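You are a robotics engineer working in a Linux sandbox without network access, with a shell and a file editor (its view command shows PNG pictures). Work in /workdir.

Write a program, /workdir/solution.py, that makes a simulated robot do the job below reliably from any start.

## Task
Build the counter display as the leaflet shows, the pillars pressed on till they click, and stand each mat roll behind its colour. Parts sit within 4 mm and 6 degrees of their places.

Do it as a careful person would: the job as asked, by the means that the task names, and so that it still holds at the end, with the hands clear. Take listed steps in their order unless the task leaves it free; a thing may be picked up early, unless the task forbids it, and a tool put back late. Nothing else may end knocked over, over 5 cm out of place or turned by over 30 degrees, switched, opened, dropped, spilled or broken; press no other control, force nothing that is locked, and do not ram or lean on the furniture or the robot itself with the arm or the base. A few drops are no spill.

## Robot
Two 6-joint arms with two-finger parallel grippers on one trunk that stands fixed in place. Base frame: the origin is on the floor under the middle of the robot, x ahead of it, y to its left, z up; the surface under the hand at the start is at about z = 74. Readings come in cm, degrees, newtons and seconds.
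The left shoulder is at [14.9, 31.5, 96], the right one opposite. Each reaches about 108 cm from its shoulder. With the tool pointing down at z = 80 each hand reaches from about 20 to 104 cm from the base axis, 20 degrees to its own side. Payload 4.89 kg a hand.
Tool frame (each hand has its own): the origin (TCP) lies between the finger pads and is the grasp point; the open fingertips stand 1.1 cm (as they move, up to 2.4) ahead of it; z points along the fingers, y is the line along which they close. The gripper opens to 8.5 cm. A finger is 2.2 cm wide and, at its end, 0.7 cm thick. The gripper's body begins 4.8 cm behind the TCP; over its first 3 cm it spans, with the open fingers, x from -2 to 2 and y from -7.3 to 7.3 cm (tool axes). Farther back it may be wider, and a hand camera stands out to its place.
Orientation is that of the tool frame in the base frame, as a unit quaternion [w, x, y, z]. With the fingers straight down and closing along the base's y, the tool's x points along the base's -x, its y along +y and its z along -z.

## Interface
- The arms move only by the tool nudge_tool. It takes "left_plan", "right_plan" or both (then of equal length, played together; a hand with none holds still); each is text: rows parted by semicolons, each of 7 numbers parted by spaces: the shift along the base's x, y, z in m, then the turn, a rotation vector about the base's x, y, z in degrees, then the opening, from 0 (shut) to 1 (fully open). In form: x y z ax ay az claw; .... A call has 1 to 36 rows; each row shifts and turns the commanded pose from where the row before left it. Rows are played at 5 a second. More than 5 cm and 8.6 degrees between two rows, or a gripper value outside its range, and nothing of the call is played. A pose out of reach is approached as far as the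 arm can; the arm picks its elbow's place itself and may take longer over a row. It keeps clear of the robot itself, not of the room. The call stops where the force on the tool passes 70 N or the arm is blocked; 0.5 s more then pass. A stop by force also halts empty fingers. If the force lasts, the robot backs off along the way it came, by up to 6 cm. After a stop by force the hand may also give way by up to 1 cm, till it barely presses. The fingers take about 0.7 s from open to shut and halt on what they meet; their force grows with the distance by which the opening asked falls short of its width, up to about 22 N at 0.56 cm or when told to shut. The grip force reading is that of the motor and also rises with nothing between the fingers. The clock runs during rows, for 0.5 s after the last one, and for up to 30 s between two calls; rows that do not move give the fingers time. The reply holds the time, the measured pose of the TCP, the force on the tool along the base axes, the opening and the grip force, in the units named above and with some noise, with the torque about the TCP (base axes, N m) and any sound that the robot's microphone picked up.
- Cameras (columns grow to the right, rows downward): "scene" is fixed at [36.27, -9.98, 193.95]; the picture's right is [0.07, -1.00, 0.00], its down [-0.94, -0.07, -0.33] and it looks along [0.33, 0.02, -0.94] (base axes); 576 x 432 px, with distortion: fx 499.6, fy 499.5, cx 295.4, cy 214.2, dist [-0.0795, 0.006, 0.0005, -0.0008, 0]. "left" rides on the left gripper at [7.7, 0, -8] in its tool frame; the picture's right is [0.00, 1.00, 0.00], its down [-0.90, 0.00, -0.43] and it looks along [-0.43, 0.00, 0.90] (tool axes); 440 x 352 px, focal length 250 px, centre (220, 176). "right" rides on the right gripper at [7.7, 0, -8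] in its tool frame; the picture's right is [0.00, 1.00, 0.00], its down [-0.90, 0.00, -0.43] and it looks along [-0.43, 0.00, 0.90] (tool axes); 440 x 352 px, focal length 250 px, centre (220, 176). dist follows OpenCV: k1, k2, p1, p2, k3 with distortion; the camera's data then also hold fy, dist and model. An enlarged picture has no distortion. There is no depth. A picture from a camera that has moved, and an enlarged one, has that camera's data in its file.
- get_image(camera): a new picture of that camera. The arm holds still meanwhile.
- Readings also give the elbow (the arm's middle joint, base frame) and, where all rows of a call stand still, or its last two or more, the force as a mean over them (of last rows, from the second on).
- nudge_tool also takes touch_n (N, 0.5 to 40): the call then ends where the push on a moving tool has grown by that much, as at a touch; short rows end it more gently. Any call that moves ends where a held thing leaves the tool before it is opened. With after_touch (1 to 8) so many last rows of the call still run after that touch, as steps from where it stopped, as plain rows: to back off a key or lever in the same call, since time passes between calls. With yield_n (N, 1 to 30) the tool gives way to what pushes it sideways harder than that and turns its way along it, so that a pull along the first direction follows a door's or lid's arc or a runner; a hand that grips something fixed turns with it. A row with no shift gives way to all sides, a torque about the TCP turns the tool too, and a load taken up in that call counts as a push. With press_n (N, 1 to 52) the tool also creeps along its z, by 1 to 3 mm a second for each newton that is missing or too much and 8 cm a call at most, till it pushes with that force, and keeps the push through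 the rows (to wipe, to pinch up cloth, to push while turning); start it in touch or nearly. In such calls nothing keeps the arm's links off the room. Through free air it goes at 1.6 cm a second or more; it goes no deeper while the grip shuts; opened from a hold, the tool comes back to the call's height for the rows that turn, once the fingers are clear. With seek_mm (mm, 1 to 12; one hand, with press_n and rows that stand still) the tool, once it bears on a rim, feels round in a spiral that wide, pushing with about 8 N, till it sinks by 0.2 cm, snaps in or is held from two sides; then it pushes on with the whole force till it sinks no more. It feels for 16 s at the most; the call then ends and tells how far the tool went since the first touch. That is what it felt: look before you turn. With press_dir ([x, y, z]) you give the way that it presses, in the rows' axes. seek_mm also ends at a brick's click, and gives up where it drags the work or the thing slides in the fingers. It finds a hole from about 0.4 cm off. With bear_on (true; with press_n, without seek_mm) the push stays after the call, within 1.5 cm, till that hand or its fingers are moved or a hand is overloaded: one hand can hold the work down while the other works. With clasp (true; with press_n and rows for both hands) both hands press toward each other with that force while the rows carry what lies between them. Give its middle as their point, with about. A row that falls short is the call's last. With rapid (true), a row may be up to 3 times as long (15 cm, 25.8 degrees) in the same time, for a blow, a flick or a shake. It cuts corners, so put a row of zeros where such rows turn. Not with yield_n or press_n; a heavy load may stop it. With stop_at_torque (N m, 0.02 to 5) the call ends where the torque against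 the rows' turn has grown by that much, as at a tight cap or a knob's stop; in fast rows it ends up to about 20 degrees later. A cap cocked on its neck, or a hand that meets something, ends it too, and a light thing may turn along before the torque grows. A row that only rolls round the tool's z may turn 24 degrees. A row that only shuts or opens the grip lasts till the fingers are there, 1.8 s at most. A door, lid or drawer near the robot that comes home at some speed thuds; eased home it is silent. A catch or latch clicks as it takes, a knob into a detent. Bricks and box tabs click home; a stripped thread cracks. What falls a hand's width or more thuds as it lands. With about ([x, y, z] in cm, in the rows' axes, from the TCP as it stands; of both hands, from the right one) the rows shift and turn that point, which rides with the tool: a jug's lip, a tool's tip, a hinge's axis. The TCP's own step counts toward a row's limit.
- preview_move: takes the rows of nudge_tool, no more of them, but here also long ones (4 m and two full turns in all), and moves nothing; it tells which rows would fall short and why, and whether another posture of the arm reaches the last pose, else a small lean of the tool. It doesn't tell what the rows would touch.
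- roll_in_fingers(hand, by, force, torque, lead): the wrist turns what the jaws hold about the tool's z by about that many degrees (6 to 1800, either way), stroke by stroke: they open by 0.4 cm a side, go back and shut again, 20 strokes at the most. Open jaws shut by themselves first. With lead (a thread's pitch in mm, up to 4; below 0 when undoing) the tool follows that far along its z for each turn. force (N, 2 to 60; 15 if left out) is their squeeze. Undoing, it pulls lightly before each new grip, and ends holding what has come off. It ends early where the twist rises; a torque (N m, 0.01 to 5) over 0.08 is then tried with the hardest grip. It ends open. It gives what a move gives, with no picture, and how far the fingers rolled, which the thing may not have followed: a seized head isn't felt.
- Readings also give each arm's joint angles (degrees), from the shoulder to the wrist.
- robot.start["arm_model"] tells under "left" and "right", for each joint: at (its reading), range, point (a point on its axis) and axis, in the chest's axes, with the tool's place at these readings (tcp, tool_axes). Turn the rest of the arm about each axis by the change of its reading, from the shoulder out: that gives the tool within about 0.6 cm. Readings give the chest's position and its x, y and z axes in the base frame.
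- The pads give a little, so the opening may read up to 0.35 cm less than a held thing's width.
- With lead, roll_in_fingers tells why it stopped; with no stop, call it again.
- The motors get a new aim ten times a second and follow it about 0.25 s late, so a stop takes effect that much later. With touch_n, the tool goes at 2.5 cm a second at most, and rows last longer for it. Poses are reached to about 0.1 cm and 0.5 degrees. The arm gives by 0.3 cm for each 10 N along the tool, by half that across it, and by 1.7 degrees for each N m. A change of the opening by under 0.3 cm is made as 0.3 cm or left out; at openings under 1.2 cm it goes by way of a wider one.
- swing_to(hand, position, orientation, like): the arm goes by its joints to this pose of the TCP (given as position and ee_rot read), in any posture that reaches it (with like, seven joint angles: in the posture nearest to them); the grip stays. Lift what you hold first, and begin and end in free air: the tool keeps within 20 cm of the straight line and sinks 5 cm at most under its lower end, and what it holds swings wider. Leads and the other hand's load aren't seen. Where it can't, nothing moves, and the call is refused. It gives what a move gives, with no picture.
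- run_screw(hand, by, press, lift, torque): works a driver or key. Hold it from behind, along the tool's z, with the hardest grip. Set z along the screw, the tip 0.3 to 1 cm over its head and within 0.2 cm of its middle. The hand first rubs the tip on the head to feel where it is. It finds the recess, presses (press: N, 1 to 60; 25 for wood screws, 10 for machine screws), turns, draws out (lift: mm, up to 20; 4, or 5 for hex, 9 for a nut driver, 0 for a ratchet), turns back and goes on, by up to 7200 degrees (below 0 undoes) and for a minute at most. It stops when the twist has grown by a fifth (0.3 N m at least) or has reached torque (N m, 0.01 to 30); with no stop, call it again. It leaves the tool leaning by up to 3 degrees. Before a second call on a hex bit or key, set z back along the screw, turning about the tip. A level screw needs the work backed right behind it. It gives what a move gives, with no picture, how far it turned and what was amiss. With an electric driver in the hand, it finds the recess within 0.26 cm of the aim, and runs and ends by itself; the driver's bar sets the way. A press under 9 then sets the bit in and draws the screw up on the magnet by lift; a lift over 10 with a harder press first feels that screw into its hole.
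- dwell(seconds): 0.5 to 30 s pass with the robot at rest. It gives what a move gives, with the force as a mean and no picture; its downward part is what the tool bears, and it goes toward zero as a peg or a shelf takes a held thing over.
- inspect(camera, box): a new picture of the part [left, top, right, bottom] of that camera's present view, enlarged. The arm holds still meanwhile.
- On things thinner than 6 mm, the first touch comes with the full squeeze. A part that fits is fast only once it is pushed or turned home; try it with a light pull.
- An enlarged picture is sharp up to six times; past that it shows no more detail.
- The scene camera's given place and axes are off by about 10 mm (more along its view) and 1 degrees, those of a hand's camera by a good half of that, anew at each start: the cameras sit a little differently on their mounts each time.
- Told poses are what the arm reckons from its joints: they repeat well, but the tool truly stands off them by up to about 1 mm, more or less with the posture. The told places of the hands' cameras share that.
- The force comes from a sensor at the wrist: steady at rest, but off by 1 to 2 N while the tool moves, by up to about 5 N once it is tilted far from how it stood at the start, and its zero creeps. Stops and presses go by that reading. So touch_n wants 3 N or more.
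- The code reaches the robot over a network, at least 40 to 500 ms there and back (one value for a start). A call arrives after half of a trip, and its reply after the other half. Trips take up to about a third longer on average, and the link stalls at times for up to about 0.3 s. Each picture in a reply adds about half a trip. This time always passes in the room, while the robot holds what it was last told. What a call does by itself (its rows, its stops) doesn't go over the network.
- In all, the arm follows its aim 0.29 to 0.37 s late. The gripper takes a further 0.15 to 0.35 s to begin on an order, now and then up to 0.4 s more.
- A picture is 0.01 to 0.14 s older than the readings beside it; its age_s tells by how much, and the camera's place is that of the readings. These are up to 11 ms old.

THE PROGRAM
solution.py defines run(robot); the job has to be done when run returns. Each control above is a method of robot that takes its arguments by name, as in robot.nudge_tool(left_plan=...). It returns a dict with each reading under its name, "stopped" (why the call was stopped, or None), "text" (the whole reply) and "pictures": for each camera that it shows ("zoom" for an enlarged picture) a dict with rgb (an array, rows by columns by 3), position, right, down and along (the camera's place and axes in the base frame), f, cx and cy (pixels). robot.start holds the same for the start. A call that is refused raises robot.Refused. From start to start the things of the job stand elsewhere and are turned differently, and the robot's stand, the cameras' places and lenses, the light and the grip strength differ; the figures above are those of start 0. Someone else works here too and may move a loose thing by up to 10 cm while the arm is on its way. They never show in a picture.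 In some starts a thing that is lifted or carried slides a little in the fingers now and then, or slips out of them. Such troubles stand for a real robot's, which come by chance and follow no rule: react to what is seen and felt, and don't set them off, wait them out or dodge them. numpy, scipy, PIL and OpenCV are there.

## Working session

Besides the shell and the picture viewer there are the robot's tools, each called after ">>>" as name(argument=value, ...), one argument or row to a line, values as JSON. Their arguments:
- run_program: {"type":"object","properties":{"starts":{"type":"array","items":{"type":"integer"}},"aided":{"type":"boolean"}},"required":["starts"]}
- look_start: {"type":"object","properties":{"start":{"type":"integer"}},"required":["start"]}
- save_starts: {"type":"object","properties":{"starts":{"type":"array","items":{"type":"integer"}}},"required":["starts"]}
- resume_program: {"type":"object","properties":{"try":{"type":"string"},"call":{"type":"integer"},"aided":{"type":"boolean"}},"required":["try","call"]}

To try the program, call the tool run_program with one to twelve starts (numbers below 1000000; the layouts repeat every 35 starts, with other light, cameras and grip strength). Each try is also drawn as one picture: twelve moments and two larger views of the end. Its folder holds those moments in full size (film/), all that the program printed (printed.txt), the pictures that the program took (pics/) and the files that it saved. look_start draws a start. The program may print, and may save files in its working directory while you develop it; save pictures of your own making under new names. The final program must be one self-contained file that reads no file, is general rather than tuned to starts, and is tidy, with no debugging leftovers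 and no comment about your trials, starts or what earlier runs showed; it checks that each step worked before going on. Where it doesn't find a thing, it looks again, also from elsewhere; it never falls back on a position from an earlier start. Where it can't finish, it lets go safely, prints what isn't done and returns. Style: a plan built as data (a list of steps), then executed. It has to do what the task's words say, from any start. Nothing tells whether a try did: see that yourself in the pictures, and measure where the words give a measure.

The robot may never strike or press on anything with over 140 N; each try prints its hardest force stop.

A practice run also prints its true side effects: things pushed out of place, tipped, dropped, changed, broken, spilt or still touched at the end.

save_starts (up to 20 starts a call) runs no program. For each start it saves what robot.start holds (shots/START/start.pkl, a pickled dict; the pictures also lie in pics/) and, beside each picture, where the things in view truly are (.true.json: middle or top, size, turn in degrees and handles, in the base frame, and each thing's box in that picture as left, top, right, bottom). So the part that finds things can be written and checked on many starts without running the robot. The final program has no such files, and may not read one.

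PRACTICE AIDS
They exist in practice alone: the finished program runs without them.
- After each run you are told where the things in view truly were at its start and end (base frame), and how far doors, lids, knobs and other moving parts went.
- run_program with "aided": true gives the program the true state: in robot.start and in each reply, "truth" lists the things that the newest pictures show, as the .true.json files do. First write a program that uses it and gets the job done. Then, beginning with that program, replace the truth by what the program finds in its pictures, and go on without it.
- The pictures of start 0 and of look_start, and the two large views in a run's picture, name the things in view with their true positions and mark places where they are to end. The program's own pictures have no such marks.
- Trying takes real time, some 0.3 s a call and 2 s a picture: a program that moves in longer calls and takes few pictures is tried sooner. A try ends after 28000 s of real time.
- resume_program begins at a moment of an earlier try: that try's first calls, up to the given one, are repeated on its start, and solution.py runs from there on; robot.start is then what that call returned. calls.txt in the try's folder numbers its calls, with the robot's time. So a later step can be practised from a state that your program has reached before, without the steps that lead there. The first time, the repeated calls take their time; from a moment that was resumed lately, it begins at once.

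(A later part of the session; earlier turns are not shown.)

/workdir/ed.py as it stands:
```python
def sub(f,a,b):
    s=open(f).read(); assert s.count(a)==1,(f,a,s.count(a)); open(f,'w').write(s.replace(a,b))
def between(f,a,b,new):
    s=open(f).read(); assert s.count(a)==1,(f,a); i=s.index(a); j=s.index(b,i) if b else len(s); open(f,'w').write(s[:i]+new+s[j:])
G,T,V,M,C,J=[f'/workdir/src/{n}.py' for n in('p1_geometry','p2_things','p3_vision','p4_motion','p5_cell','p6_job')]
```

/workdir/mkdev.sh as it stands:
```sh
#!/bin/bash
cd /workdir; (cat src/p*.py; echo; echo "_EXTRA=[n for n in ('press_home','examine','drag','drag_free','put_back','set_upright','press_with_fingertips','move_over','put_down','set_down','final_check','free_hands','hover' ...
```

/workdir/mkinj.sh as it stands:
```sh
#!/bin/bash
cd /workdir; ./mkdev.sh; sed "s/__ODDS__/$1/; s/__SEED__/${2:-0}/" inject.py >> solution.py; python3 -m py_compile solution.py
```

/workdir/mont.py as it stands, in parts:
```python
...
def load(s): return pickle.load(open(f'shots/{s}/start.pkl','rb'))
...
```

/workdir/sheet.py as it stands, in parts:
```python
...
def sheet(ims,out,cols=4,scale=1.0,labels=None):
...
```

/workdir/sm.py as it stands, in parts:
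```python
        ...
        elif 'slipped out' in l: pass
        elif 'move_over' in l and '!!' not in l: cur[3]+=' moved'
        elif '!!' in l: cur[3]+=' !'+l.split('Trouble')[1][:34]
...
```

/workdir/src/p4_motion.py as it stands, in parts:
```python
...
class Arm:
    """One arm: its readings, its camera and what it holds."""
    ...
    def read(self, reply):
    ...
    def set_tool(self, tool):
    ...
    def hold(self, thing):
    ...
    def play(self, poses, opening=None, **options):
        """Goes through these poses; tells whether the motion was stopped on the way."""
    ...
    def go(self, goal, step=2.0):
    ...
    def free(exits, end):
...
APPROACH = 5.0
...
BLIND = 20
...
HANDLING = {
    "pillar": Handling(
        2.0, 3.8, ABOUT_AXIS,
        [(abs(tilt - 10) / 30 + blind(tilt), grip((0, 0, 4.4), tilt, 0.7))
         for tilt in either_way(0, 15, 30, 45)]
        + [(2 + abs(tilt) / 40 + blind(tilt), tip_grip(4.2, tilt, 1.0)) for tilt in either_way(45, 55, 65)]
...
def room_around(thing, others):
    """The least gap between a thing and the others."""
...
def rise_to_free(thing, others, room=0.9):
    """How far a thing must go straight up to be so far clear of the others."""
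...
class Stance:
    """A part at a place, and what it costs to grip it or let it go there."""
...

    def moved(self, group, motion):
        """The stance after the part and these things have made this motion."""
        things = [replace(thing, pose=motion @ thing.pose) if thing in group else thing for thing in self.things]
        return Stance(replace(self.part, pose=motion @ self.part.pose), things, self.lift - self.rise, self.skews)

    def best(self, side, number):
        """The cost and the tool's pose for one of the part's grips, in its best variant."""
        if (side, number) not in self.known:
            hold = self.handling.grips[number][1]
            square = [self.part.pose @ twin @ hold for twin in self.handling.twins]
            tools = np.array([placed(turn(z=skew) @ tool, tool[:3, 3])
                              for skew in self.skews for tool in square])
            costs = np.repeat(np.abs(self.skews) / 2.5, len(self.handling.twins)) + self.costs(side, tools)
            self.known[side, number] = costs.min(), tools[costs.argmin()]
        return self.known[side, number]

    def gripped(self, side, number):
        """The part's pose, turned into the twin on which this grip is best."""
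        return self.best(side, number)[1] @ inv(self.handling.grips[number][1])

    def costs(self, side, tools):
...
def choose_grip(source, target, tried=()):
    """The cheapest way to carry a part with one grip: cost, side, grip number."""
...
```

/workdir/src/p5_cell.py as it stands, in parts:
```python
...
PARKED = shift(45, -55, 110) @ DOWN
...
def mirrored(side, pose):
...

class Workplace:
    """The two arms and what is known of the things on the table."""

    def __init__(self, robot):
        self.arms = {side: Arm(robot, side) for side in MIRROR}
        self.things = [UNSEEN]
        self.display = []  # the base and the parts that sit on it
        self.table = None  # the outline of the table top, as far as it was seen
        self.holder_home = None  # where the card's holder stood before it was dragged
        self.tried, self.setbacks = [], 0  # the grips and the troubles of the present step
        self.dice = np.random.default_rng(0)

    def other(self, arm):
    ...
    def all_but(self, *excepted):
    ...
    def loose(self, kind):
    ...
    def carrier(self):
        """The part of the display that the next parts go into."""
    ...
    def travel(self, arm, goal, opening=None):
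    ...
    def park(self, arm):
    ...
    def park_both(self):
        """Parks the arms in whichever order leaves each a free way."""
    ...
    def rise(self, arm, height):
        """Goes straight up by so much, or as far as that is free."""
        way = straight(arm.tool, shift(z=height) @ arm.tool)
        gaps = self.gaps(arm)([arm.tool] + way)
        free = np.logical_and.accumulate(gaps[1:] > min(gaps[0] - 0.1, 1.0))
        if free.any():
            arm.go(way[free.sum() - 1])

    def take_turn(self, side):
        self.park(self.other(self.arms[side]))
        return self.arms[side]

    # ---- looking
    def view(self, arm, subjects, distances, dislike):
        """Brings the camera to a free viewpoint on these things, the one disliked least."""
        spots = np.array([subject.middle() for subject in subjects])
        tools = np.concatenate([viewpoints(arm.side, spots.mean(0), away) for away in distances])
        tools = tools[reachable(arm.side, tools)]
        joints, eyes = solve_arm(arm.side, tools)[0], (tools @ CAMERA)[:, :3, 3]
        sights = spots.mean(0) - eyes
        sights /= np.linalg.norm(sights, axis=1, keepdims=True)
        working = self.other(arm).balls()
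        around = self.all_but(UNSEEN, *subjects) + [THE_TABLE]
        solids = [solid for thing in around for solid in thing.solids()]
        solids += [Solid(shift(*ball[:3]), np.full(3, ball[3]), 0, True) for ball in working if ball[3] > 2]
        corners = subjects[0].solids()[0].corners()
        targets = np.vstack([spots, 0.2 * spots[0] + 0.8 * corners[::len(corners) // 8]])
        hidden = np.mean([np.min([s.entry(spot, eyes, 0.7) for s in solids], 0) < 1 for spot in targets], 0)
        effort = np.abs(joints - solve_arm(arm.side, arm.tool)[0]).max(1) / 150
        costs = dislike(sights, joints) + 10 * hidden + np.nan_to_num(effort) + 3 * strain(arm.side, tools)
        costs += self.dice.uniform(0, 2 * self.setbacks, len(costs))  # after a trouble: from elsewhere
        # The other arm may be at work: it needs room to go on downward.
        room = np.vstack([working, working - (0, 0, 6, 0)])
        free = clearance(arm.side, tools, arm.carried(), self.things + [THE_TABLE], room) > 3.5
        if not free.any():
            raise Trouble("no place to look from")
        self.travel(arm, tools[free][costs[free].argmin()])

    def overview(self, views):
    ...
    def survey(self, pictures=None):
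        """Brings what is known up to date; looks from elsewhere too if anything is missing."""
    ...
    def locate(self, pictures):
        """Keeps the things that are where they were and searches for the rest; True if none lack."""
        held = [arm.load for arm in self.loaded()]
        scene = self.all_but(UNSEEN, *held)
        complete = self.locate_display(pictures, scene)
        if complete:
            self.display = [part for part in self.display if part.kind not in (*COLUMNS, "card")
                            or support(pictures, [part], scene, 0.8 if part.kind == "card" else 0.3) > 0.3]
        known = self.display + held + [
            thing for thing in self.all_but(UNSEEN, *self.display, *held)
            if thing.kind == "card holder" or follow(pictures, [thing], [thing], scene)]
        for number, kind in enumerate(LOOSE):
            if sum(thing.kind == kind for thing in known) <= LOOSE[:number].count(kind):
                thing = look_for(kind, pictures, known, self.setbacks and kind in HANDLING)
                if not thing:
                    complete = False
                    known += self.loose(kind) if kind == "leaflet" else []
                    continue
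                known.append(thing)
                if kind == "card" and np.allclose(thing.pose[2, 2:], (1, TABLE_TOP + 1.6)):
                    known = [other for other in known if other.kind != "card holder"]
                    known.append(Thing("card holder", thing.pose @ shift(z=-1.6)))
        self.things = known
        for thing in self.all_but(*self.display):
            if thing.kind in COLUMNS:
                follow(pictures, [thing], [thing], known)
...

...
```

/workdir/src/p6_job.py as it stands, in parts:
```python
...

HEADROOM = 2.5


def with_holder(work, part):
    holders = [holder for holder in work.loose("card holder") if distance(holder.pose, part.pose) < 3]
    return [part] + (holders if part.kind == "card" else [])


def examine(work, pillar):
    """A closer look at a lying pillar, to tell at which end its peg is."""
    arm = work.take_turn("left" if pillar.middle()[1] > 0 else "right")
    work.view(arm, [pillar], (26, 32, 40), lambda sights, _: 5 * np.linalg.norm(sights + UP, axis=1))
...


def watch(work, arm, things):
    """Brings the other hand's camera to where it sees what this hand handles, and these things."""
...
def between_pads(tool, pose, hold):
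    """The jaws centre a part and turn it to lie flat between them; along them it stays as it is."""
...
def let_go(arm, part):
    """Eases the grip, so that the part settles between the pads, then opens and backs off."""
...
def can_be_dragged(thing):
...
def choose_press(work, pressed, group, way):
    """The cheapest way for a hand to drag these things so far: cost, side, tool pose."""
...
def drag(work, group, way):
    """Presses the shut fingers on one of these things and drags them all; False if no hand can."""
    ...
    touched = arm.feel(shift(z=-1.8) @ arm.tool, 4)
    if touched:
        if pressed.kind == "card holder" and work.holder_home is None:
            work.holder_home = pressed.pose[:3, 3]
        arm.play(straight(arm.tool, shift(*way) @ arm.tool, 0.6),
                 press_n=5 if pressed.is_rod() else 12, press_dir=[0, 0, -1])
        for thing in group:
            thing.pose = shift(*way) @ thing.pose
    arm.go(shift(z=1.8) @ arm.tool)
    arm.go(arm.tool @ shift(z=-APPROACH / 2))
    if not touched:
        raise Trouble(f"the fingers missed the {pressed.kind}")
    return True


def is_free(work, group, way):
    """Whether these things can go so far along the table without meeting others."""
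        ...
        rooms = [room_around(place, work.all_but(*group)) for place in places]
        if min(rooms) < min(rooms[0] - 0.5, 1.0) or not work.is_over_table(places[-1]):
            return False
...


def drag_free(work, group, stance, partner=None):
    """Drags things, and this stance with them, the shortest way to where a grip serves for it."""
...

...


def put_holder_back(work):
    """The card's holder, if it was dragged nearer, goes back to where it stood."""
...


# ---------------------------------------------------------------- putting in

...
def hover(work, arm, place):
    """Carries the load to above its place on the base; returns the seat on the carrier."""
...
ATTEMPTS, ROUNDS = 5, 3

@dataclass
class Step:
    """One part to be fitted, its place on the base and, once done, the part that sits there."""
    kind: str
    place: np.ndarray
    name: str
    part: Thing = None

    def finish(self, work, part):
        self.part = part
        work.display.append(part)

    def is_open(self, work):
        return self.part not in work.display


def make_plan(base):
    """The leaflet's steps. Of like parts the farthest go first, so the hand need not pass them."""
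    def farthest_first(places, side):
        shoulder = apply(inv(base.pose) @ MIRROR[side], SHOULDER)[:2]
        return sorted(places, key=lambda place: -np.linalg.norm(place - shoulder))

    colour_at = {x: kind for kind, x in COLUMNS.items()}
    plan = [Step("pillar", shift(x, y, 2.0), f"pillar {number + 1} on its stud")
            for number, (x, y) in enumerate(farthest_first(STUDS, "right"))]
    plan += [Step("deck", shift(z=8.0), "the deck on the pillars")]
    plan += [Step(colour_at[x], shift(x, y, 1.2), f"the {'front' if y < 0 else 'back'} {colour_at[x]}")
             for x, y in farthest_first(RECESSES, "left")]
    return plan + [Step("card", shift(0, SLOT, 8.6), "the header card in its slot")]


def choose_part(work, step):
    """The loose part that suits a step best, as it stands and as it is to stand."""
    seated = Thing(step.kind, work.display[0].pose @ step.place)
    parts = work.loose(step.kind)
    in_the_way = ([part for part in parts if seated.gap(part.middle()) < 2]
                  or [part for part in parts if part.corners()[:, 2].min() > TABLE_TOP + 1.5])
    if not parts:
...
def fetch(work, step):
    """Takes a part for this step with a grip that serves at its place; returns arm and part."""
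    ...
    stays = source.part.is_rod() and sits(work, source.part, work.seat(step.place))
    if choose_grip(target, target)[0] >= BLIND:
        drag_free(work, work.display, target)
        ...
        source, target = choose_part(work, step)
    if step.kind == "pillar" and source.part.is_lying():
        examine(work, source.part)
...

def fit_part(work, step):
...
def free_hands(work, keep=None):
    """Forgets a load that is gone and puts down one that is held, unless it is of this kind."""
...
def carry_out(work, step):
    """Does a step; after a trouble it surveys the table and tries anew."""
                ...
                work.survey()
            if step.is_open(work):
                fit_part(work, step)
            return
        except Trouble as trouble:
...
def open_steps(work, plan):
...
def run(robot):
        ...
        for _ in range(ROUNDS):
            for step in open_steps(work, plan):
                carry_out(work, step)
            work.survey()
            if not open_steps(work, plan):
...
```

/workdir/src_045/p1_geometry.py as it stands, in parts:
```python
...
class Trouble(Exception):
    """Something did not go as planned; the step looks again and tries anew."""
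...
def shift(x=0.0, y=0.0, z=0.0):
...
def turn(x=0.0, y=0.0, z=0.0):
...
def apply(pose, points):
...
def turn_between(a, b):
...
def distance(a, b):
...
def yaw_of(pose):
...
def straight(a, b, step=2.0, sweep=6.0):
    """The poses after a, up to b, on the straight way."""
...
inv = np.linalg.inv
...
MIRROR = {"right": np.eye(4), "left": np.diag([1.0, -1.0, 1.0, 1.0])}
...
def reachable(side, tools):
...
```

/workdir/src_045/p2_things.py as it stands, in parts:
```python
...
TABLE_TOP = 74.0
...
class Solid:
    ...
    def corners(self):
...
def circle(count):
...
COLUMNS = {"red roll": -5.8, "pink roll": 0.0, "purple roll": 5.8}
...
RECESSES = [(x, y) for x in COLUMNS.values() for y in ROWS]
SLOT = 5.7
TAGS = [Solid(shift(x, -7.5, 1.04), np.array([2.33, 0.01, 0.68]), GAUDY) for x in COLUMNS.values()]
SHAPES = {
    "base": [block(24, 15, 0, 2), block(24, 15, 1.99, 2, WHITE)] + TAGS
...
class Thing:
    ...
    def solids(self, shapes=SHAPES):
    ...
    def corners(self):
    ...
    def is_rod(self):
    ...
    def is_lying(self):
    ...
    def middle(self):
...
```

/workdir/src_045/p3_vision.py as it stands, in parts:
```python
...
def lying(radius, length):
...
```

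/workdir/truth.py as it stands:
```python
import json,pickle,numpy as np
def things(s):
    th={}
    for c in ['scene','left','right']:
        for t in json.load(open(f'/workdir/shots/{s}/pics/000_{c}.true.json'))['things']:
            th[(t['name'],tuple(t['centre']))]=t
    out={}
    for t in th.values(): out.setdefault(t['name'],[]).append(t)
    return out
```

```bash
cd /workdir && cat > e63.py <<'E'
from ed import *
between(J,'def put_holder_back(work):','# ---------------------------------------------------------------- putting in','')
sub(J,'''    if touched:
        if pressed.kind == "card holder" and work.holder_home is None:
            work.holder_home = pressed.pose[:3, 3]
        arm.play(straight(arm.tool, shift(*way) @ arm.tool, 0.6),
                 press_n=5 if pressed.is_rod() else 12, press_dir=[0, 0, -1])
        for thing in group:
            thing.pose = shift(*way) @ thing.pose
    arm.go(shift(z=1.8) @ arm.tool)
    arm.go(arm.tool @ shift(z=-APPROACH / 2))
    if not touched:
        raise Trouble(f"the fingers missed the {pressed.kind}")
''','''    goal = shift(*way) @ arm.tool
    if touched:
        work.homes.setdefault(pressed.kind, pressed.pose[:3, 3])
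        arm.play(straight(arm.tool, goal, 0.6), press_n=5 if pressed.is_rod() else 12, press_dir=[0, 0, -1])
    arrived = distance(arm.tool, goal) < 1
    arm.go(shift(z=1.8) @ arm.tool)
    arm.go(arm.tool @ shift(z=-APPROACH / 2))
    if not arrived:
        raise Trouble(f"the fingers did not take the {pressed.kind} along")
    for thing in group:
        thing.pose = shift(*way) @ thing.pose
''')
sub(C,'''        self.holder_home = None  # where the card's holder stood before it was dragged
''','''        self.homes = {}  # where things of each kind stood before they were dragged
''')
sub(C,'''                if not thing:
                    complete = False
                    known += self.loose(kind) if kind == "leaflet" else []
                    continue
                known.append(thing)
                if kind == "card" and np.allclose(thing.pose[2, 2:], (1, TABLE_TOP + 1.6)):
                    known = [other for other in known if other.kind != "card holder"]
                    known.append(Thing("card holder", thing.pose @ shift(z=-1.6)))
''','''                if thing:
                    known.append(thing)
                else:
                    complete = False
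                    known += self.loose(kind) if kind == "leaflet" else []
            known = holder_under_card(known)
''')
sub(C,'''class Workplace:''','''def holder_under_card(things):
    """These things, with the card's holder under the card as long as that stands in it."""
    for card in things:
        if card.kind == "card" and np.allclose(card.pose[2, 2:], (1, TABLE_TOP + 1.6)):
            holder = Thing("card holder", card.pose @ shift(z=-1.6))
            return [thing for thing in things if thing.kind != holder.kind] + [holder]
    return things


class Workplace:''')
between(J,'@dataclass\nclass Step:','def make_plan(base):','''@dataclass
class Fitting:
    """The step that fits one part: its place on the base and, once done, the part that sits there."""
    kind: str
    place: np.ndarray
    name: str
    part: Thing = None

    def is_open(self, work):
        return self.part not in work.display

    def do(self, work):
        fit_part(work, self)

    def finish(self, work, part):
        self.part = part
        work.display.append(part)


@dataclass
class PuttingBack:
    """The step that takes a thing back to where it stood, in case it had to be dragged nearer."""
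    kind: str
    name: str

    def way_home(self, work):
        return work.homes[self.kind] - work.loose(self.kind)[0].pose[:3, 3]

    def is_open(self, work):
        return self.kind in work.homes and np.linalg.norm(self.way_home(work)) > 2

    def do(self, work):
        if not any(drag(work, work.loose(self.kind), share * self.way_home(work)) for share in (1, 0.8, 0.6)):
            raise Trouble(f"no hand gets at the {self.kind}")


''')
s=open(J).read().replace('[Step(','[Fitting('); open(J,'w').write(s)
sub(J,'''    return plan + [Fitting("card", shift(0, SLOT, 8.6), "the header card in its slot")]''','''    return plan + [Fitting("card", shift(0, SLOT, 8.6), "the header card in its slot"),
                   PuttingBack("card holder", "the card's holder back in its place")]''')
sub(J,'''            if step.is_open(work):
                fit_part(work, step)
''','''            if step.is_open(work):
                step.do(work)
''')
sub(J,'''            for step in open_steps(work, plan):
                carry_out(work, step)
''','''            for step in plan:
                carry_out(work, step)
''')
E
python3 e63.py; cat > mc.py <<'E'
"""Monte Carlo of the planning side of fetch() over hard layouts."""
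import sys
from lay import *
from multiprocessing import Pool
import lay,dev
G=dev.__dict__
def gen(seed):
    r=np.random.default_rng(seed)
    while True:
        bx,by=r.uniform(76,92),r.uniform(-12,15)
        K=[Thing('base',shift(bx,by,74)@turn(z=r.uniform(-180,180))),
           Thing('deck',shift(bx+r.uniform(-4,12),by-r.uniform(24,39),74)@turn(z=r.uniform(-180,180)))]
        C=shift(bx+r.uniform(4,25),by+r.uniform(22,39),74)@turn(z=r.uniform(-126,-63))
        K+=[Thing('card',C@shift(z=1.6)),Thing('card holder',C)]
        H=shift(bx+r.uniform(-13,4),by+r.uniform(22,33),74)@turn(z=r.uniform(-120,-69)); K.append(Thing('roll holder',H))
        K.append(Thing('leaflet',shift(bx+r.uniform(27,36),by-r.uniform(0,18),74)@turn(z=r.uniform(-104,-77))))
        for k in range(4):
            K.append(Thing('pillar',shift(bx-r.uniform(4,15),by-r.uniform(11,38),74)@turn(z=r.uniform(0,360))@(lying(1,7.1) if r.random()<.4 else np.eye(4))))
        def ok(t,room): return room_around(t,[o for o in K if o is not t and {t.kind,o.kind}!={'card','card holder'}])>room
        if not all(ok(t,2.0) for t in K if t.kind!='leaflet'): continue
        who=K[r.choice([0,0,1,1,1,6])]; p=who.pose
        for _ in range(20):
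            a=r.uniform(0,6.3); d=r.uniform(5,10); who.pose=shift(d*np.cos(a),d*np.sin(a))@p
            if ok(who,1.5): break
        else: who.pose=p
        kinds=r.permutation(list(COLUMNS)*2)
        K+=[Thing(str(k),H@shift(x,y,.6)) for k,(x,y) in zip(kinds,[(x,y) for y in(-2.9,2.9) for x in(5.8,0,-5.8)])]
        return K
class FA:
    pass
def world(K):
    w=Workplace.__new__(Workplace); w.arms={}; w.homes={}; w.notes=[]
    for side in MIRROR:
        a=Arm.__new__(Arm); a.side=side; a.load=None; a.in_hand=None; a.gap=a.opening=8.5; a.tool=mirrored(side,PARKED); w.arms[side]=a
    w.things=K; w.display=[K[0]]; w.tried=[]; w.setbacks=0; w.dice=np.random.default_rng(0)
    w.table=cv2.convexHull(np.float32([[K[0].pose[0,3]-25,-58],[K[0].pose[0,3]-25,60],[130,60],[130,-58]]))
    w.survey=lambda:None
    return w
def _play(s,poses,opening=None,**o):
    if opening is not None:
        s.gap=s.opening=opening
        if opening==0 and getattr(s,'on',None): s.gap=HANDLING[s.on].width
    if not reachable(s.side,poses).all(): s.w.notes.append('unreach')
    s.set_tool(poses[-1]); return False
def _feel(s,goal,force,step=.5):
    s.set_tool(straight(s.tool,goal,.6)[0]); return True
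Arm.play=_play; Arm.feel=_feel
def _look(work,arm,group):
    if group[0].kind=='card': watch(work,arm,group[:1])
G['look_closely']=_look; G['examine']=lambda *a:None
def _pick(work,arm,source,number):
    part=source.part; group=with_holder(work,part); _look(work,arm,group)
    arm.tool=source.best(arm.side,number)[1]; hold=source.handling.grips[number][1]
    on=inv(part.pose)@arm.tool
    twin=min(source.handling.twins,key=lambda t:np.abs(inv(t@hold)@on-np.eye(4)).sum()); part.pose=part.pose@twin
    m=between_pads(arm.tool,part.pose,hold)@inv(part.pose)
    for t in group: t.pose=m@t.pose
    arm.gap=source.handling.width; arm.hold(part); arm.grip,arm.origin=number,part.pose
    arm.go(shift(z=source.rise+.5)@arm.tool)
def _release(arm,pose):
    part=arm.load; arm.set_tool(pose@inv(arm.in_hand)); let_go(arm,part)
def _set(work,arm,pose):
    work.notes.append('over:'+arm.load.kind[:4]); part=arm.load
    rise=rise_to_free(Thing(part.kind,pose),work.all_but(part)); work.park(work.other(arm))
    work.travel(arm,shift(z=rise+HEADROOM)@pose@inv(arm.in_hand)); _release(arm,pose)
def _fit(work,step):
    arm,part=G['fetch'](work,step); seat,rise=hover(work,arm,step.place); _release(arm,work.carrier().pose@seat); step.finish(work,part)
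_drag=drag
def _dr(work,group,way):
    r=_drag(work,group,way)
    if r: work.notes.append(f'drag:{group[0].kind}{np.round(way[:2])}')
    return r
G.update(pick_up=_pick,set_down=_set,fit_part=_fit,drag=_dr)
def one(seed):
    t0=time.time(); K=gen(seed); w=world(K); home=K[3].pose; desc=' '.join('%s %.0f %.0f %.0f'%(t.kind,*t.pose[:2,3],yaw_of(t.pose)) for t in K[:3])
    for a in w.arms.values(): a.w=w
    res='ok'
    for step in make_plan(K[0]):
        w.tried=[]
        for w.setbacks in range(ATTEMPTS):
            try:
                if w.setbacks: free_hands(w,keep='card' if w.setbacks!=3 else None)
                if step.is_open(w): step.do(w)
                break
            except Trouble as e: w.notes.append(f'!{e}')
        else: res='FAIL '+step.name; break
    h=w.loose('card holder')[0]
    return seed,res,desc,w.notes,distance(h.pose,home),abs(turn_between(h.pose,home)[2]),time.time()-t0
if __name__=='__main__':
    with Pool(2) as p:
        for r in p.imap_unordered(one,range(int(sys.argv[1]),int(sys.argv[2])) if len(sys.argv)==3 and ',' not in sys.argv[1] else eval(sys.argv[1])):
            n=[x for i,x in enumerate(r[3]) if x not in r[3][:i]]
            print(r[0],r[1],'|',r[2],'|',n,'| holder %.1f %.0f  %.0fs'%r[4:],flush=True)
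E
time timeout 570 python3 mc.py 0 24
```

```text
0 ok | base 76 -3 177 deck 74 -48 -118 card 92 35 -81 | [] | holder 0.0 0  16s
1 ok | base 82 -5 -140 deck 85 -41 -96 card 104 29 -113 | ['over:pill'] | holder 1.7 22  16s
3 ok | base 81 -7 -43 deck 92 -48 122 card 90 23 -115 | [] | holder 0.0 0  14s
2 ok | base 71 -2 8 deck 82 -29 -109 card 97 31 -126 | [] | holder 0.0 0  16s
4 ok | base 88 -11 90 deck 94 -47 94 card 112 26 -79 | ['drag:card[-6.  0.]', 'drag:card holder[ 5. -0.]'] | holder 0.0 12  18s
5 ok | base 89 6 -64 deck 105 -26 -80 card 96 38 -91 | ['drag:deck[-16.   0.]', 'over:deck'] | holder 0.0 6  18s
6 ok | base 77 3 31 deck 87 -36 -30 card 100 30 -84 | [] | holder 0.1 6  15s
7 ok | base 87 3 103 deck 85 -24 -168 card 94 47 -89 | [] | holder 0.0 0  13s
8 ok | base 88 -0 -12 deck 98 -44 85 card 111 23 -108 | ['drag:card[-10.   0.]', 'drag:card holder[10.  0.]'] | holder 0.0 17  19s
9 ok | base 89 -2 60 deck 92 -45 -154 card 109 24 -123 | ['drag:card[-8.  0.]', 'drag:card holder[ 9. -0.]'] | holder 0.0 12  20s
11 ok | base 78 16 -14 deck 86 -16 -89 card 106 39 -71 | ['over:deck'] | holder 0.9 12  16s
12 ok | base 70 -9 -168 deck 85 -46 -140 card 102 27 -105 | [] | holder 0.2 17  17s
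13 ok | base 87 11 -74 deck 95 -21 12 card 101 39 -79 | ['over:deck'] | holder 0.1 6  19s
10 FAIL the header card in its slot | base 91 -7 -133 deck 105 -51 97 card 105 21 -63 | ['!no grip serves for the card'] | holder 0.0 0  58s
14 ok | base 88 10 -42 deck 99 -27 106 card 112 47 -102 | ['over:deck', 'drag:card[-7. -4.]', 'drag:card holder[7. 4.]'] | holder 0.0 22  20s
15 ok | base 80 -9 176 deck 82 -37 138 card 93 19 -69 | [] | holder 0.0 0  17s
17 ok | base 79 -14 96 deck 84 -47 -8 card 86 18 -82 | [] | holder 0.0 0  14s
16 ok | base 87 13 -171 deck 97 -25 -52 card 107 52 -94 | ['over:deck', 'drag:card[-3. -2.]', 'drag:card holder[3. 2.]'] | holder 0.0 22  18s
18 ok | base 89 10 -38 deck 100 -37 146 card 101 48 -94 | ['over:deck'] | holder 0.2 12  18s
19 ok | base 81 -11 -69 deck 86 -48 147 card 100 13 -64 | [] | holder 0.0 0  15s
21 ok | base 77 8 4 deck 83 -24 -110 card 98 36 -95 | [] | holder 0.0 12  16s
20 ok | base 87 1 169 deck 95 -37 -118 card 105 26 -102 | ['drag:card[-3.  2.]', 'drag:card holder[ 3. -2.]'] | holder 0.0 22  17s
22 ok | base 77 8 -116 deck 89 -28 98 card 95 45 -73 | [] | holder 0.0 0  15s
23 ok | base 77 8 101 deck 86 -30 -23 card 85 40 -108 | [] | holder 0.0 0  14s
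real	3m40.698s
user	7m11.104s
sys	0m5.376s
```

```bash
cd /workdir && (python3 mc.py 24 200 > mc1.txt 2>&1; echo done)
```

```text
Still running in the background as job /tmp/bash_jobs.1000/751efc96d336 (pid 16200).
```

```bash
cd /workdir && sleep 420; wc -l mc1.txt; grep -E "FAIL|!|unreach" mc1.txt | cut -c1-260; grep -c "drag:deck" mc1.txt; grep -c "drag:card\[" mc1.txt; grep -c "drag:base" mc1.txt
```

```text
176 mc1.txt
29 FAIL the header card in its slot | base 93 -2 -147 deck 99 -28 -93 card 100 31 -80 | ['drag:deck[-9. -5.]', '!no grip serves for the card'] | holder 0.0 0  24s
39 FAIL the header card in its slot | base 90 1 -114 deck 98 -42 -155 card 112 31 -116 | ['!no grip serves for the card'] | holder 0.0 0  43s
60 ok | base 93 16 12 deck 94 -29 12 card 102 46 -107 | ['!no place to look from'] | holder 0.0 0  15s
67 FAIL the header card in its slot | base 94 14 87 deck 92 -15 77 card 102 52 -108 | ['!no place to look from'] | holder 0.0 0  13s
75 FAIL the header card in its slot | base 86 -9 3 deck 95 -45 -166 card 103 14 -104 | ['!no grip serves for the card'] | holder 0.0 0  17s
82 FAIL the header card in its slot | base 100 1 77 deck 97 -31 -109 card 104 26 -97 | ['drag:base[-4.  0.]', 'over:pill', 'over:deck', '!no grip serves for the card'] | holder 0.0 0  29s
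126 FAIL the header card in its slot | base 87 11 -48 deck 95 -23 90 card 105 48 -109 | ['over:deck', '!no place to look from'] | holder 0.0 0  18s
142 FAIL the header card in its slot | base 92 -7 -129 deck 106 -45 150 card 100 18 -69 | ['!no grip serves for the card'] | holder 0.0 0  24s
156 ok | base 89 15 173 deck 103 -20 99 card 106 51 -101 | ['over:pill', 'drag:deck[-4.  0.]', '!no place to look from'] | holder 0.3 22  20s
163 ok | base 84 13 -24 deck 95 -21 -95 card 109 48 -123 | ['drag:deck[-4.  0.]', 'over:deck', '!no place to look from'] | holder 0.4 6  19s
175 ok | base 83 7 155 deck 96 -22 -17 card 111 34 -109 | ['unreach', 'drag:card[-8.  0.]', 'drag:card holder[7. 0.]'] | holder 0.0 12  17s
197 FAIL the header card in its slot | base 77 14 -52 deck 83 -19 -75 card 100 48 -102 | ['!no place to look from'] | holder 0.0 0  17s
16
28
1
```

```bash
cd /workdir && cat > mc2.py <<'E'
from mc import *
import matplotlib
E
python3 -c "import matplotlib" ; cat > mc2.py <<'E'
from mc import *
def state(seed):
    K=gen(seed); w=world(K)
    for a in w.arms.values(): a.w=w
    plan=make_plan(K[0])
    for step in plan[:-2]: step.do(w)
    w.park_both(); w.tried=[]
    return w,plan[-2]
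def draw(w,seed):
    im=np.full((460,400,3),255,np.uint8)
    for t in w.things:
        for s in t.solids()[:2]:
            c=s.corners()[:,:2]; p=np.int32(np.column_stack([(60-c[:,1])*3.3,(135-c[:,0])*3.3]))
            cv2.polylines(im,[cv2.convexHull(p)],True,(255,0,0) if t.kind=='card' else (0,0,0),1)
    for y in(42,-42): cv2.circle(im,(int((60-y)*3.3),int(129*3.3)),int(92.5*3.3),(0,160,0),1)
    return im
def info(seed):
    w,step=state(seed); so,ta=choose_part(w,step); N=range(len(so.handling.grips))
    lab=lambda n:'%.0f/%.0f'%(so.handling.grips[n][1][0,3],np.degrees(np.arctan2(so.handling.grips[n][1][0,2],-so.handling.grips[n][1][2,2])))
    o=[f'seed {seed}']
    for nm,st in(('src',so),('tgt',ta)):
        for side in MIRROR:
            L=[lab(n) for n in N if st.best(side,n)[0]<np.inf]; o.append(f'  {nm} {side} {len(L)} {L[:8]}')
    group=with_holder(w,so.part); r=[]
    for aside in(0,30,-30,60,-60):
        d=apply(turn(z=aside),(-1,0,0)); s=''
        for L in range(4,25,2):
            if not is_free(w,group,L*d): break
            s+='s' if choose_grip(so.moved(group,shift(*L*d)),ta)[0]<BLIND else '.'
            s+='p ' if choose_press(w,group[1],group,L*d)[0]<np.inf else '- '
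        r.append(f'   {aside}: {s}')
    return '\n'.join(o+r),draw(w,seed)
if __name__=='__main__':
    S=eval(sys.argv[1]); R=Pool(2).map(info,S)
    for t,_ in R: print(t)
    sheet([im for _,im in R],'v/a.png',3,1,[str(s) for s in S])
E
python3 mc2.py 10,29,39,75,82,142
```

```text
seed 10
  src right 0 []
  src left 24 ['-6/-55', '-6/20', '-7/40', '-7/55', '-7/70', '-3/-55', '-3/-40', '-4/40']
  tgt right 24 ['-6/-40', '-6/20', '-7/40', '-7/55', '-7/70', '-3/-40', '-3/20', '-4/40']
  tgt left 0 []
   0: .p .p .p 
   30: .p .p .p .p 
   -30: .p .p 
   60: .p .p .p .p 
   -60: .p .p .p .p .p .p .p .p .p .p .p 
seed 29
  src right 0 []
  src left 32 ['-6/-55', '-6/-40', '-6/20', '-7/40', '-7/55', '-7/70', '-3/-55', '-3/-40']
  tgt right 22 ['-6/-40', '-6/20', '-7/40', '-7/55', '-7/70', '-3/-40', '-3/20', '-4/40']
  tgt left 0 []
   0: 
   30: 
   -30: 
   60: 
   -60: .p .p 
seed 39
  src right 0 []
  src left 0 []
  tgt right 18 ['-6/20', '-7/40', '-7/55', '-7/70', '-4/40', '-4/55', '-4/70', '1/-55']
  tgt left 0 []
   0: .p .p .p .p .p .p 
   30: .p .p .p .p .p .p .p 
   -30: .p .p .p .p .p .p 
   60: .p .p .p .p .p 
   -60: .p .p .p .p .p .p .p .p .p 
seed 75
  src right 0 []
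  src left 0 []
  tgt right 30 ['-6/-40', '-7/-20', '-6/0', '-6/20', '-7/40', '-7/55', '-7/70', '-3/-40']
  tgt left 28 ['-6/-40', '-6/0', '-6/20', '-7/40', '-7/55', '-7/70', '-3/-40', '-4/-20']
   0: 
   30: 
   -30: 
   60: sp 
   -60: 
seed 82
  src right 0 []
  src left 0 []
  tgt right 19 ['-6/20', '-7/40', '-7/55', '-7/70', '-3/-40', '-4/40', '-4/55', '-4/70']
  tgt left 0 []
   0: 
   30: 
   -30: 
   60: 
   -60: 
seed 142
  src right 0 []
  src left 28 ['-6/-55', '-6/-40', '-6/20', '-7/40', '-7/55', '-7/70', '-3/-55', '-3/-40']
  tgt right 22 ['-6/-40', '-6/20', '-7/40', '-7/55', '-7/70', '-3/-40', '-3/20', '-4/40']
  tgt left 0 []
   0: 
   30: 
   -30: 
   60: 
   -60: .p .p Traceback (most recent call last):
  File "<string>", line 1, in <module>
    import matplotlib
ModuleNotFoundError: No module named 'matplotlib'
```

View /workdir/v/a.png

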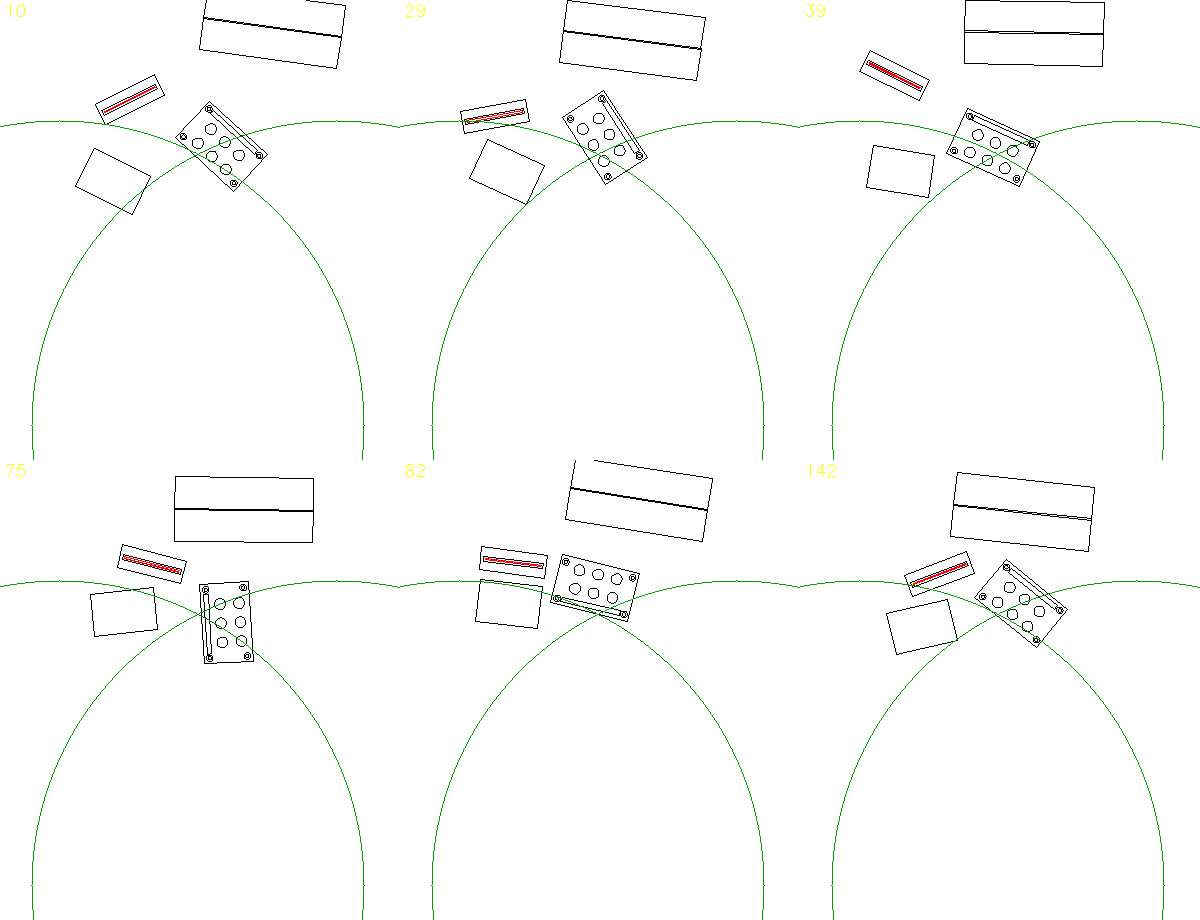

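```bash
cd /workdir && cat > e64.py <<'E'
from ed import *
between(J,'def drag_free(work, group, stance, partner=None):','# ---------------------------------------------------------------- putting in','''def drag_till(work, group, serves):
    """Drags things the shortest way to where they serve, as judged from their motion; False if none."""
    if group[0].is_rod():
        directions = [sign * group[0].pose[:3, 2] * (1, 1, 0) for sign in (1, -1)]
    else:
        directions = [apply(turn(z=aside), (-1, 0, 0)) for aside in sorted(range(-75, 76, 25), key=abs)]
    for length, direction in product(range(3, 25, 2), directions):
        way = length * direction
        if is_free(work, group, way) and serves(shift(*way)) and serves(shift(*way - direction)):
            if drag(work, group, way):
                work.survey()
                return True
    return False


def pull_base(work, target):
    """Drags the base nearer unless a hand gets at this target, and the card's hand at the slot."""
    slot = Stance(Thing("card", work.display[0].pose @ CARD_PLACE), work.things, 2 * HEADROOM)
    sides = [side_of(card) for card in work.loose("card")]

    def serves(motion):
        now, later = (stance.moved(work.display, motion) for stance in (target, slot))
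        return choose_grip(now, now)[0] < BLIND and all(later.is_served_by(side) for side in sides)

    return work.carrier().kind == "base" and not serves(np.eye(4)) and drag_till(work, work.display, serves)


def pull_part(work, source, target):
    """Drags a part that no grip serves for to where one does. The card needs one for its whole way."""
    group = with_holder(work, source.part)

    def serves(motion):
        moved = source.moved(group, motion)
        return choose_grip(moved, target if source.part.kind == "card" else moved)[0] < np.inf

    return can_be_dragged(group[-1]) and not serves(np.eye(4)) and drag_till(work, group, serves)


''')
between(J,'    if choose_grip(target, target)[0] >= BLIND:','    if step.kind == "pillar" and source.part.is_lying():','''    if pull_base(work, target):
        source, target = choose_part(work, step)
    if pull_part(work, source, target):
        source, target = choose_part(work, step)
''')
sub(J,'rooms[0] - 0.5, 1.0)','rooms[0] - 0.5, 0.7)')
sub(J,'shift(0, SLOT, 8.6)','CARD_PLACE')
sub(J,'''HEADROOM = 2.5

''','''HEADROOM = 2.5


def side_of(thing):
    return "left" if thing.middle()[1] > 0 else "right"

''')
sub(J,'"left" if pillar.middle()[1] > 0 else "right"','side_of(pillar)')
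sub(T,'SLOT = 5.7\n','SLOT = 5.7\nCARD_PLACE = shift(0, SLOT, 8.6)\n')
sub(M,'''    def gripped(self, side, number):''','''    def is_served_by(self, side):
        return any(self.best(side, number)[0] < np.inf for number in range(len(self.handling.grips)))

    def gripped(self, side, number):''')
between(M,'    def moved(self, group, motion):','    def best(self','''    def moved(self, group, motion):
        """The stance after the part and these things have made this motion."""
        part = replace(self.part, pose=motion @ self.part.pose)
        things = [replace(each, pose=motion @ each.pose) if each in group else each for each in self.things]
        return Stance(part, things, self.lift - self.rise, self.skews)

''')
sub(C,'''        if not free.any():
            raise Trouble("no place to look from")
        self.travel(arm, tools[free][costs[free].argmin()])
''','''        if free.any():
            self.travel(arm, tools[free][costs[free].argmin()])
        elif max(distances) < 70:
            self.view(arm, subjects, [max(distances) + 10], dislike)
        else:
            raise Trouble("no place to look from")
''')
E
python3 e64.py; sed -i "s/'drag_free','put_back',//" mkdev.sh mkinj.sh; time python3 mc.py 10,29,39,75,82,142,60,67,126,156,163,197,175,5
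```

```text
29 ok | base 93 -2 -147 deck 99 -28 -93 card 100 31 -80 | ['drag:base[-5.  2.]', 'drag:deck[-7.  0.]'] | holder 0.0 0  18s
10 ok | base 91 -7 -133 deck 105 -51 97 card 105 21 -63 | ['drag:base[-8. 10.]'] | holder 0.0 0  21s
75 ok | base 86 -9 3 deck 95 -45 -166 card 103 14 -104 | ['drag:card[-3. -4.]', 'drag:card holder[2. 4.]'] | holder 0.0 6  15s
39 ok | base 90 1 -114 deck 98 -42 -155 card 112 31 -116 | ['drag:card[-15.  -7.]', 'drag:card holder[14.  8.]'] | holder 0.0 17  32s
82 ok | base 100 1 77 deck 97 -31 -109 card 104 26 -97 | ['drag:base[-9.  0.]', 'over:pill', 'over:deck', 'drag:card[-2. -2.]', 'drag:card holder[2. 2.]'] | holder 0.0 22  21s
60 ok | base 93 16 12 deck 94 -29 12 card 102 46 -107 | [] | holder 0.0 0  12s
67 ok | base 94 14 87 deck 92 -15 77 card 102 52 -108 | [] | holder 0.0 0  13s
126 ok | base 87 11 -48 deck 95 -23 90 card 105 48 -109 | ['over:deck'] | holder 0.8 6  14s
142 FAIL the header card in its slot | base 92 -7 -129 deck 106 -45 150 card 100 18 -69 | ['!no grip serves for the card'] | holder 0.0 0  51s
156 ok | base 89 15 173 deck 103 -20 99 card 106 51 -101 | ['over:pill', 'drag:deck[-3.  0.]', 'over:deck'] | holder 1.6 22  17s
163 ok | base 84 13 -24 deck 95 -21 -95 card 109 48 -123 | ['drag:deck[-3.  0.]', 'over:deck'] | holder 0.0 0  15s
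197 ok | base 77 14 -52 deck 83 -19 -75 card 100 48 -102 | [] | holder 0.0 0  14s
175 ok | base 83 7 155 deck 96 -22 -17 card 111 34 -109 | ['unreach', 'drag:card[-7.  0.]', 'drag:card holder[7. 0.]'] | holder 0.0 17  15s
5 ok | base 89 6 -64 deck 105 -26 -80 card 96 38 -91 | ['drag:deck[-17.   0.]', 'over:deck'] | holder 0.0 6  17s
real	2m24.282s
user	4m30.698s
sys	0m3.020s
```

```bash
cd /workdir && python3 - <<'E'
from ed import *
sub(J,'''    slot = Stance(Thing("card", work.display[0].pose @ CARD_PLACE), work.things, 2 * HEADROOM)
''','''    seated = Thing("card", work.display[0].pose @ CARD_PLACE)
    slot = Stance(seated, work.display + work.loose("leaflet"), 2 * HEADROOM)
''')
E
sed -i "s/'drag',/'drag','drag_till',/" mkdev.sh mkinj.sh; python3 - <<'E'
s=open('/workdir/sm.py').read()
s=s.replace("elif 'move_over' in l","elif 'drag -> True' in l: cur[3]+=' DRAG'\n        elif 'move_over' in l")
open('/workdir/sm.py','w').write(s)
E
./mkdev.sh; awk 'length>110' src/p*.py
```

```text
(no output)
```

>>> run_program(
  starts=[29,33,64,68],
  aided=true,
)

```text
start 29: the program ran to its end; ended at 787 s after 327 calls; force stops 0; side effects: none; picture: runs/050_start29/film.png
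truly, at the start (base frame, cm): display base middle [87.7, 11.2, 75.5], turned 1.0 degrees; mat roll middle [86.7, 33.7, 82.1], turned 47.0 degrees; mat roll middle [79.8, 29.3, 82.1], turned 97.0 degrees; header card middle [109.2, 33.9, 83.1], turned -105.0 degrees; mat roll middle [82.4, 40.6, 82.1], turned -103.0 degrees; mat roll middle [85.4, 28.0, 82.1], turned 147.0 degrees; hole deck middle [94.9, -24.7, 75.3], turned 175.0 degrees; mat roll middle [88.1, 39.3, 82.1], turned -53.0 degrees; mat roll middle [81.1, 35.0, 82.1], turned -3.0 degrees; pillar middle [79.6, -6.8, 75.0], turned 172.0 degrees; pillar middle [76.1, -14.1, 75.0], turned 154.0 degrees; pillar middle [78.7, -21.0, 77.5], turned -128.0 degrees; pillar middle [77.2, -27.7, 77.5], turned -114.0 degrees
truly, at the end (base frame, cm): display base middle [87.7, 11.3, 75.5], turned 1.0 degrees; mat roll middle [81.9, 12.8, 82.7], turned 3.0 degrees; mat roll middle [82.1, 7.0, 82.7], turned 83.0 degrees; header card middle [87.5, 17.0, 90.1], turned -179.0 degrees; mat roll middle [87.8, 7.2, 82.7], turned -132.0 degrees; mat roll middle [87.8, 13.0, 82.7], turned 73.0 degrees; hole deck middle [87.7, 11.3, 83.3], turned 1.0 degrees; mat roll middle [93.5, 13.2, 82.7], turned -51.0 degrees; mat roll middle [93.5, 7.4, 82.7], turned 43.0 degrees; pillar middle [77.4, 5.4, 79.6], turned -148.0 degrees; pillar middle [77.2, 16.8, 79.6], turned -150.0 degrees; pillar middle [98.0, 17.2, 79.6], turned -112.0 degrees; pillar middle [98.2, 5.8, 79.6], turned -98.0 degrees
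the deck on the pillars: the deck has slipped out of the fingers
The display is built.

start 33: the program ran to its end; ended at 728 s after 321 calls; force stops 0; side effects: none; picture: runs/050_start33/film.png
truly, at the start (base frame, cm): display base middle [83.8, -6.7, 75.5], turned -180.0 degrees; mat roll middle [79.1, 17.3, 82.1], turned 57.0 degrees; mat roll middle [73.0, 11.8, 82.1], turned 107.0 degrees; header card middle [95.6, 24.6, 83.1], turned -86.0 degrees; mat roll middle [73.6, 23.4, 82.1], turned -93.0 degrees; mat roll middle [78.8, 11.5, 82.1], turned 157.0 degrees; hole deck middle [93.4, -36.3, 75.3], turned -89.0 degrees; mat roll middle [79.4, 23.1, 82.1], turned -43.0 degrees; mat roll middle [73.3, 17.6, 82.1], turned 7.0 degrees; pillar middle [75.6, -19.5, 75.0], turned 7.0 degrees; pillar middle [68.9, -18.2, 77.5], turned -118.0 degrees; pillar middle [79.0, -36.2, 77.5], turned -80.0 degrees; pillar middle [74.4, -29.3, 75.0], turned -13.0 degrees; roll holder middle [76.2, 17.5, 75.6], turned -93.0 degrees
truly, at the end (base frame, cm): display base middle [83.6, -6.8, 75.5], turned -179.0 degrees; mat roll middle [89.3, -2.5, 82.7], turned 58.0 degrees; mat roll middle [89.4, -8.4, 82.7], turned 80.0 degrees; header card middle [83.8, -12.4, 90.1], turned 1.0 degrees; mat roll middle [83.5, -2.6, 82.7], turned -92.0 degrees; mat roll middle [83.6, -8.3, 82.7], turned 144.0 degrees; hole deck middle [83.6, -6.8, 83.3], turned -179.0 degrees; mat roll middle [77.8, -2.7, 82.7], turned -87.0 degrees; mat roll middle [77.8, -8.5, 82.7], turned -7.0 degrees; pillar middle [73.3, -12.6, 79.6], turned -44.0 degrees; pillar middle [94.1, -12.4, 79.6], turned -117.0 degrees; pillar middle [94.0, -1.0, 79.6], turned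 -65.0 degrees; pillar middle [73.2, -1.2, 79.6], turned -166.0 degrees
pillar 4 on its stud: the pillar is not in its seat
The display is built.

start 64: the program ran to its end; ended at 903 s after 363 calls; force stops 0; side effects: none; picture: runs/050_start64/film.png
truly, at the start (base frame, cm): display base middle [87.7, 11.2, 75.5], turned 1.0 degrees; mat roll middle [86.7, 33.7, 82.1], turned 47.0 degrees; mat roll middle [79.8, 29.3, 82.1], turned 97.0 degrees; header card middle [109.2, 33.9, 83.1], turned -105.0 degrees; mat roll middle [82.4, 40.6, 82.1], turned -103.0 degrees; mat roll middle [85.4, 28.0, 82.1], turned 147.0 degrees; hole deck middle [94.9, -24.7, 75.3], turned 175.0 degrees; mat roll middle [88.1, 39.3, 82.1], turned -53.0 degrees; mat roll middle [81.1, 35.0, 82.1], turned -3.0 degrees; pillar middle [79.6, -6.8, 75.0], turned 172.0 degrees; pillar middle [76.1, -14.1, 75.0], turned 154.0 degrees; pillar middle [78.7, -21.0, 77.5], turned -128.0 degrees; pillar middle [77.2, -27.7, 77.5], turned -114.0 degrees; roll holder middle [83.9, 34.3, 75.6], turned -103.0 degrees
truly, at the end (base frame, cm): display base middle [87.4, 11.7, 75.5], turned 1.0 degrees; mat roll middle [81.5, 13.3, 82.7], turned 2.0 degrees; mat roll middle [81.7, 7.3, 82.7], turned 83.0 degrees; header card middle [87.3, 17.5, 90.1], turned -179.0 degrees; mat roll middle [87.3, 7.6, 82.7], turned -128.0 degrees; mat roll middle [87.3, 13.3, 82.7], turned 74.0 degrees; hole deck middle [87.3, 11.8, 83.3], turned 1.0 degrees; mat roll middle [93.0, 13.5, 82.7], turned -127.0 degrees; mat roll middle [93.2, 7.7, 82.7], turned 43.0 degrees; pillar middle [76.8, 17.2, 79.6], turned -150.0 degrees; pillar middle [97.9, 6.3, 79.6], turned -159.0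 degrees; pillar middle [77.1, 5.8, 79.6], turned 143.0 degrees
pillar 2 on its stud: the pillar has slipped out of the fingers
pillar 4 on its stud: the pillar has slipped out of the fingers
the deck on the pillars: the deck has slipped out of the fingers
The display is built.

start 68: the program ran to its end; ended at 657 s after 275 calls; force stops 0; side effects: none; picture: runs/050_start68/film.png
truly, at the start (base frame, cm): display base middle [83.8, -6.7, 75.5], turned -180.0 degrees; mat roll middle [79.1, 17.3, 82.1], turned 57.0 degrees; mat roll middle [73.0, 11.8, 82.1], turned 107.0 degrees; header card middle [95.6, 24.6, 83.1], turned -86.0 degrees; mat roll middle [73.6, 23.4, 82.1], turned -93.0 degrees; mat roll middle [78.8, 11.5, 82.1], turned 157.0 degrees; hole deck middle [93.4, -36.3, 75.3], turned -89.0 degrees; mat roll middle [79.4, 23.1, 82.1], turned -43.0 degrees; mat roll middle [73.3, 17.6, 82.1], turned 7.0 degrees; pillar middle [75.6, -19.5, 75.0], turned 7.0 degrees; pillar middle [68.9, -18.2, 77.5], turned -118.0 degrees; pillar middle [79.0, -36.2, 77.5], turned -80.0 degrees; pillar middle [74.4, -29.3, 75.0], turned -13.0 degrees; roll holder middle [76.2, 17.5, 75.6], turned -93.0 degrees
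truly, at the end (base frame, cm): display base middle [83.7, -6.7, 75.5], turned -180.0 degrees; mat roll middle [89.5, -2.4, 82.7], turned 58.0 degrees; mat roll middle [89.5, -8.3, 82.7], turned 78.0 degrees; header card middle [83.9, -12.6, 90.1], turned 0.0 degrees; mat roll middle [83.8, -2.4, 82.7], turned -90.0 degrees; mat roll middle [83.7, -8.3, 82.7], turned 143.0 degrees; hole deck middle [83.8, -6.7, 83.3], turned -180.0 degrees; mat roll middle [77.9, -2.4, 82.7], turned -88.0 degrees; mat roll middle [78.0, -8.3, 82.7], turned -8.0 degrees; pillar middle [73.4, -12.5, 79.6], turned -164.0 degrees; pillar middle [94.2, -12.4, 79.6], turned -117.0 degrees; pillar middle [94.1, -1.0, 79.6], turned -65.0 degrees; pillar middle [73.3, -1.1, 79.6], turned -165.0 degrees
The display is built.
```

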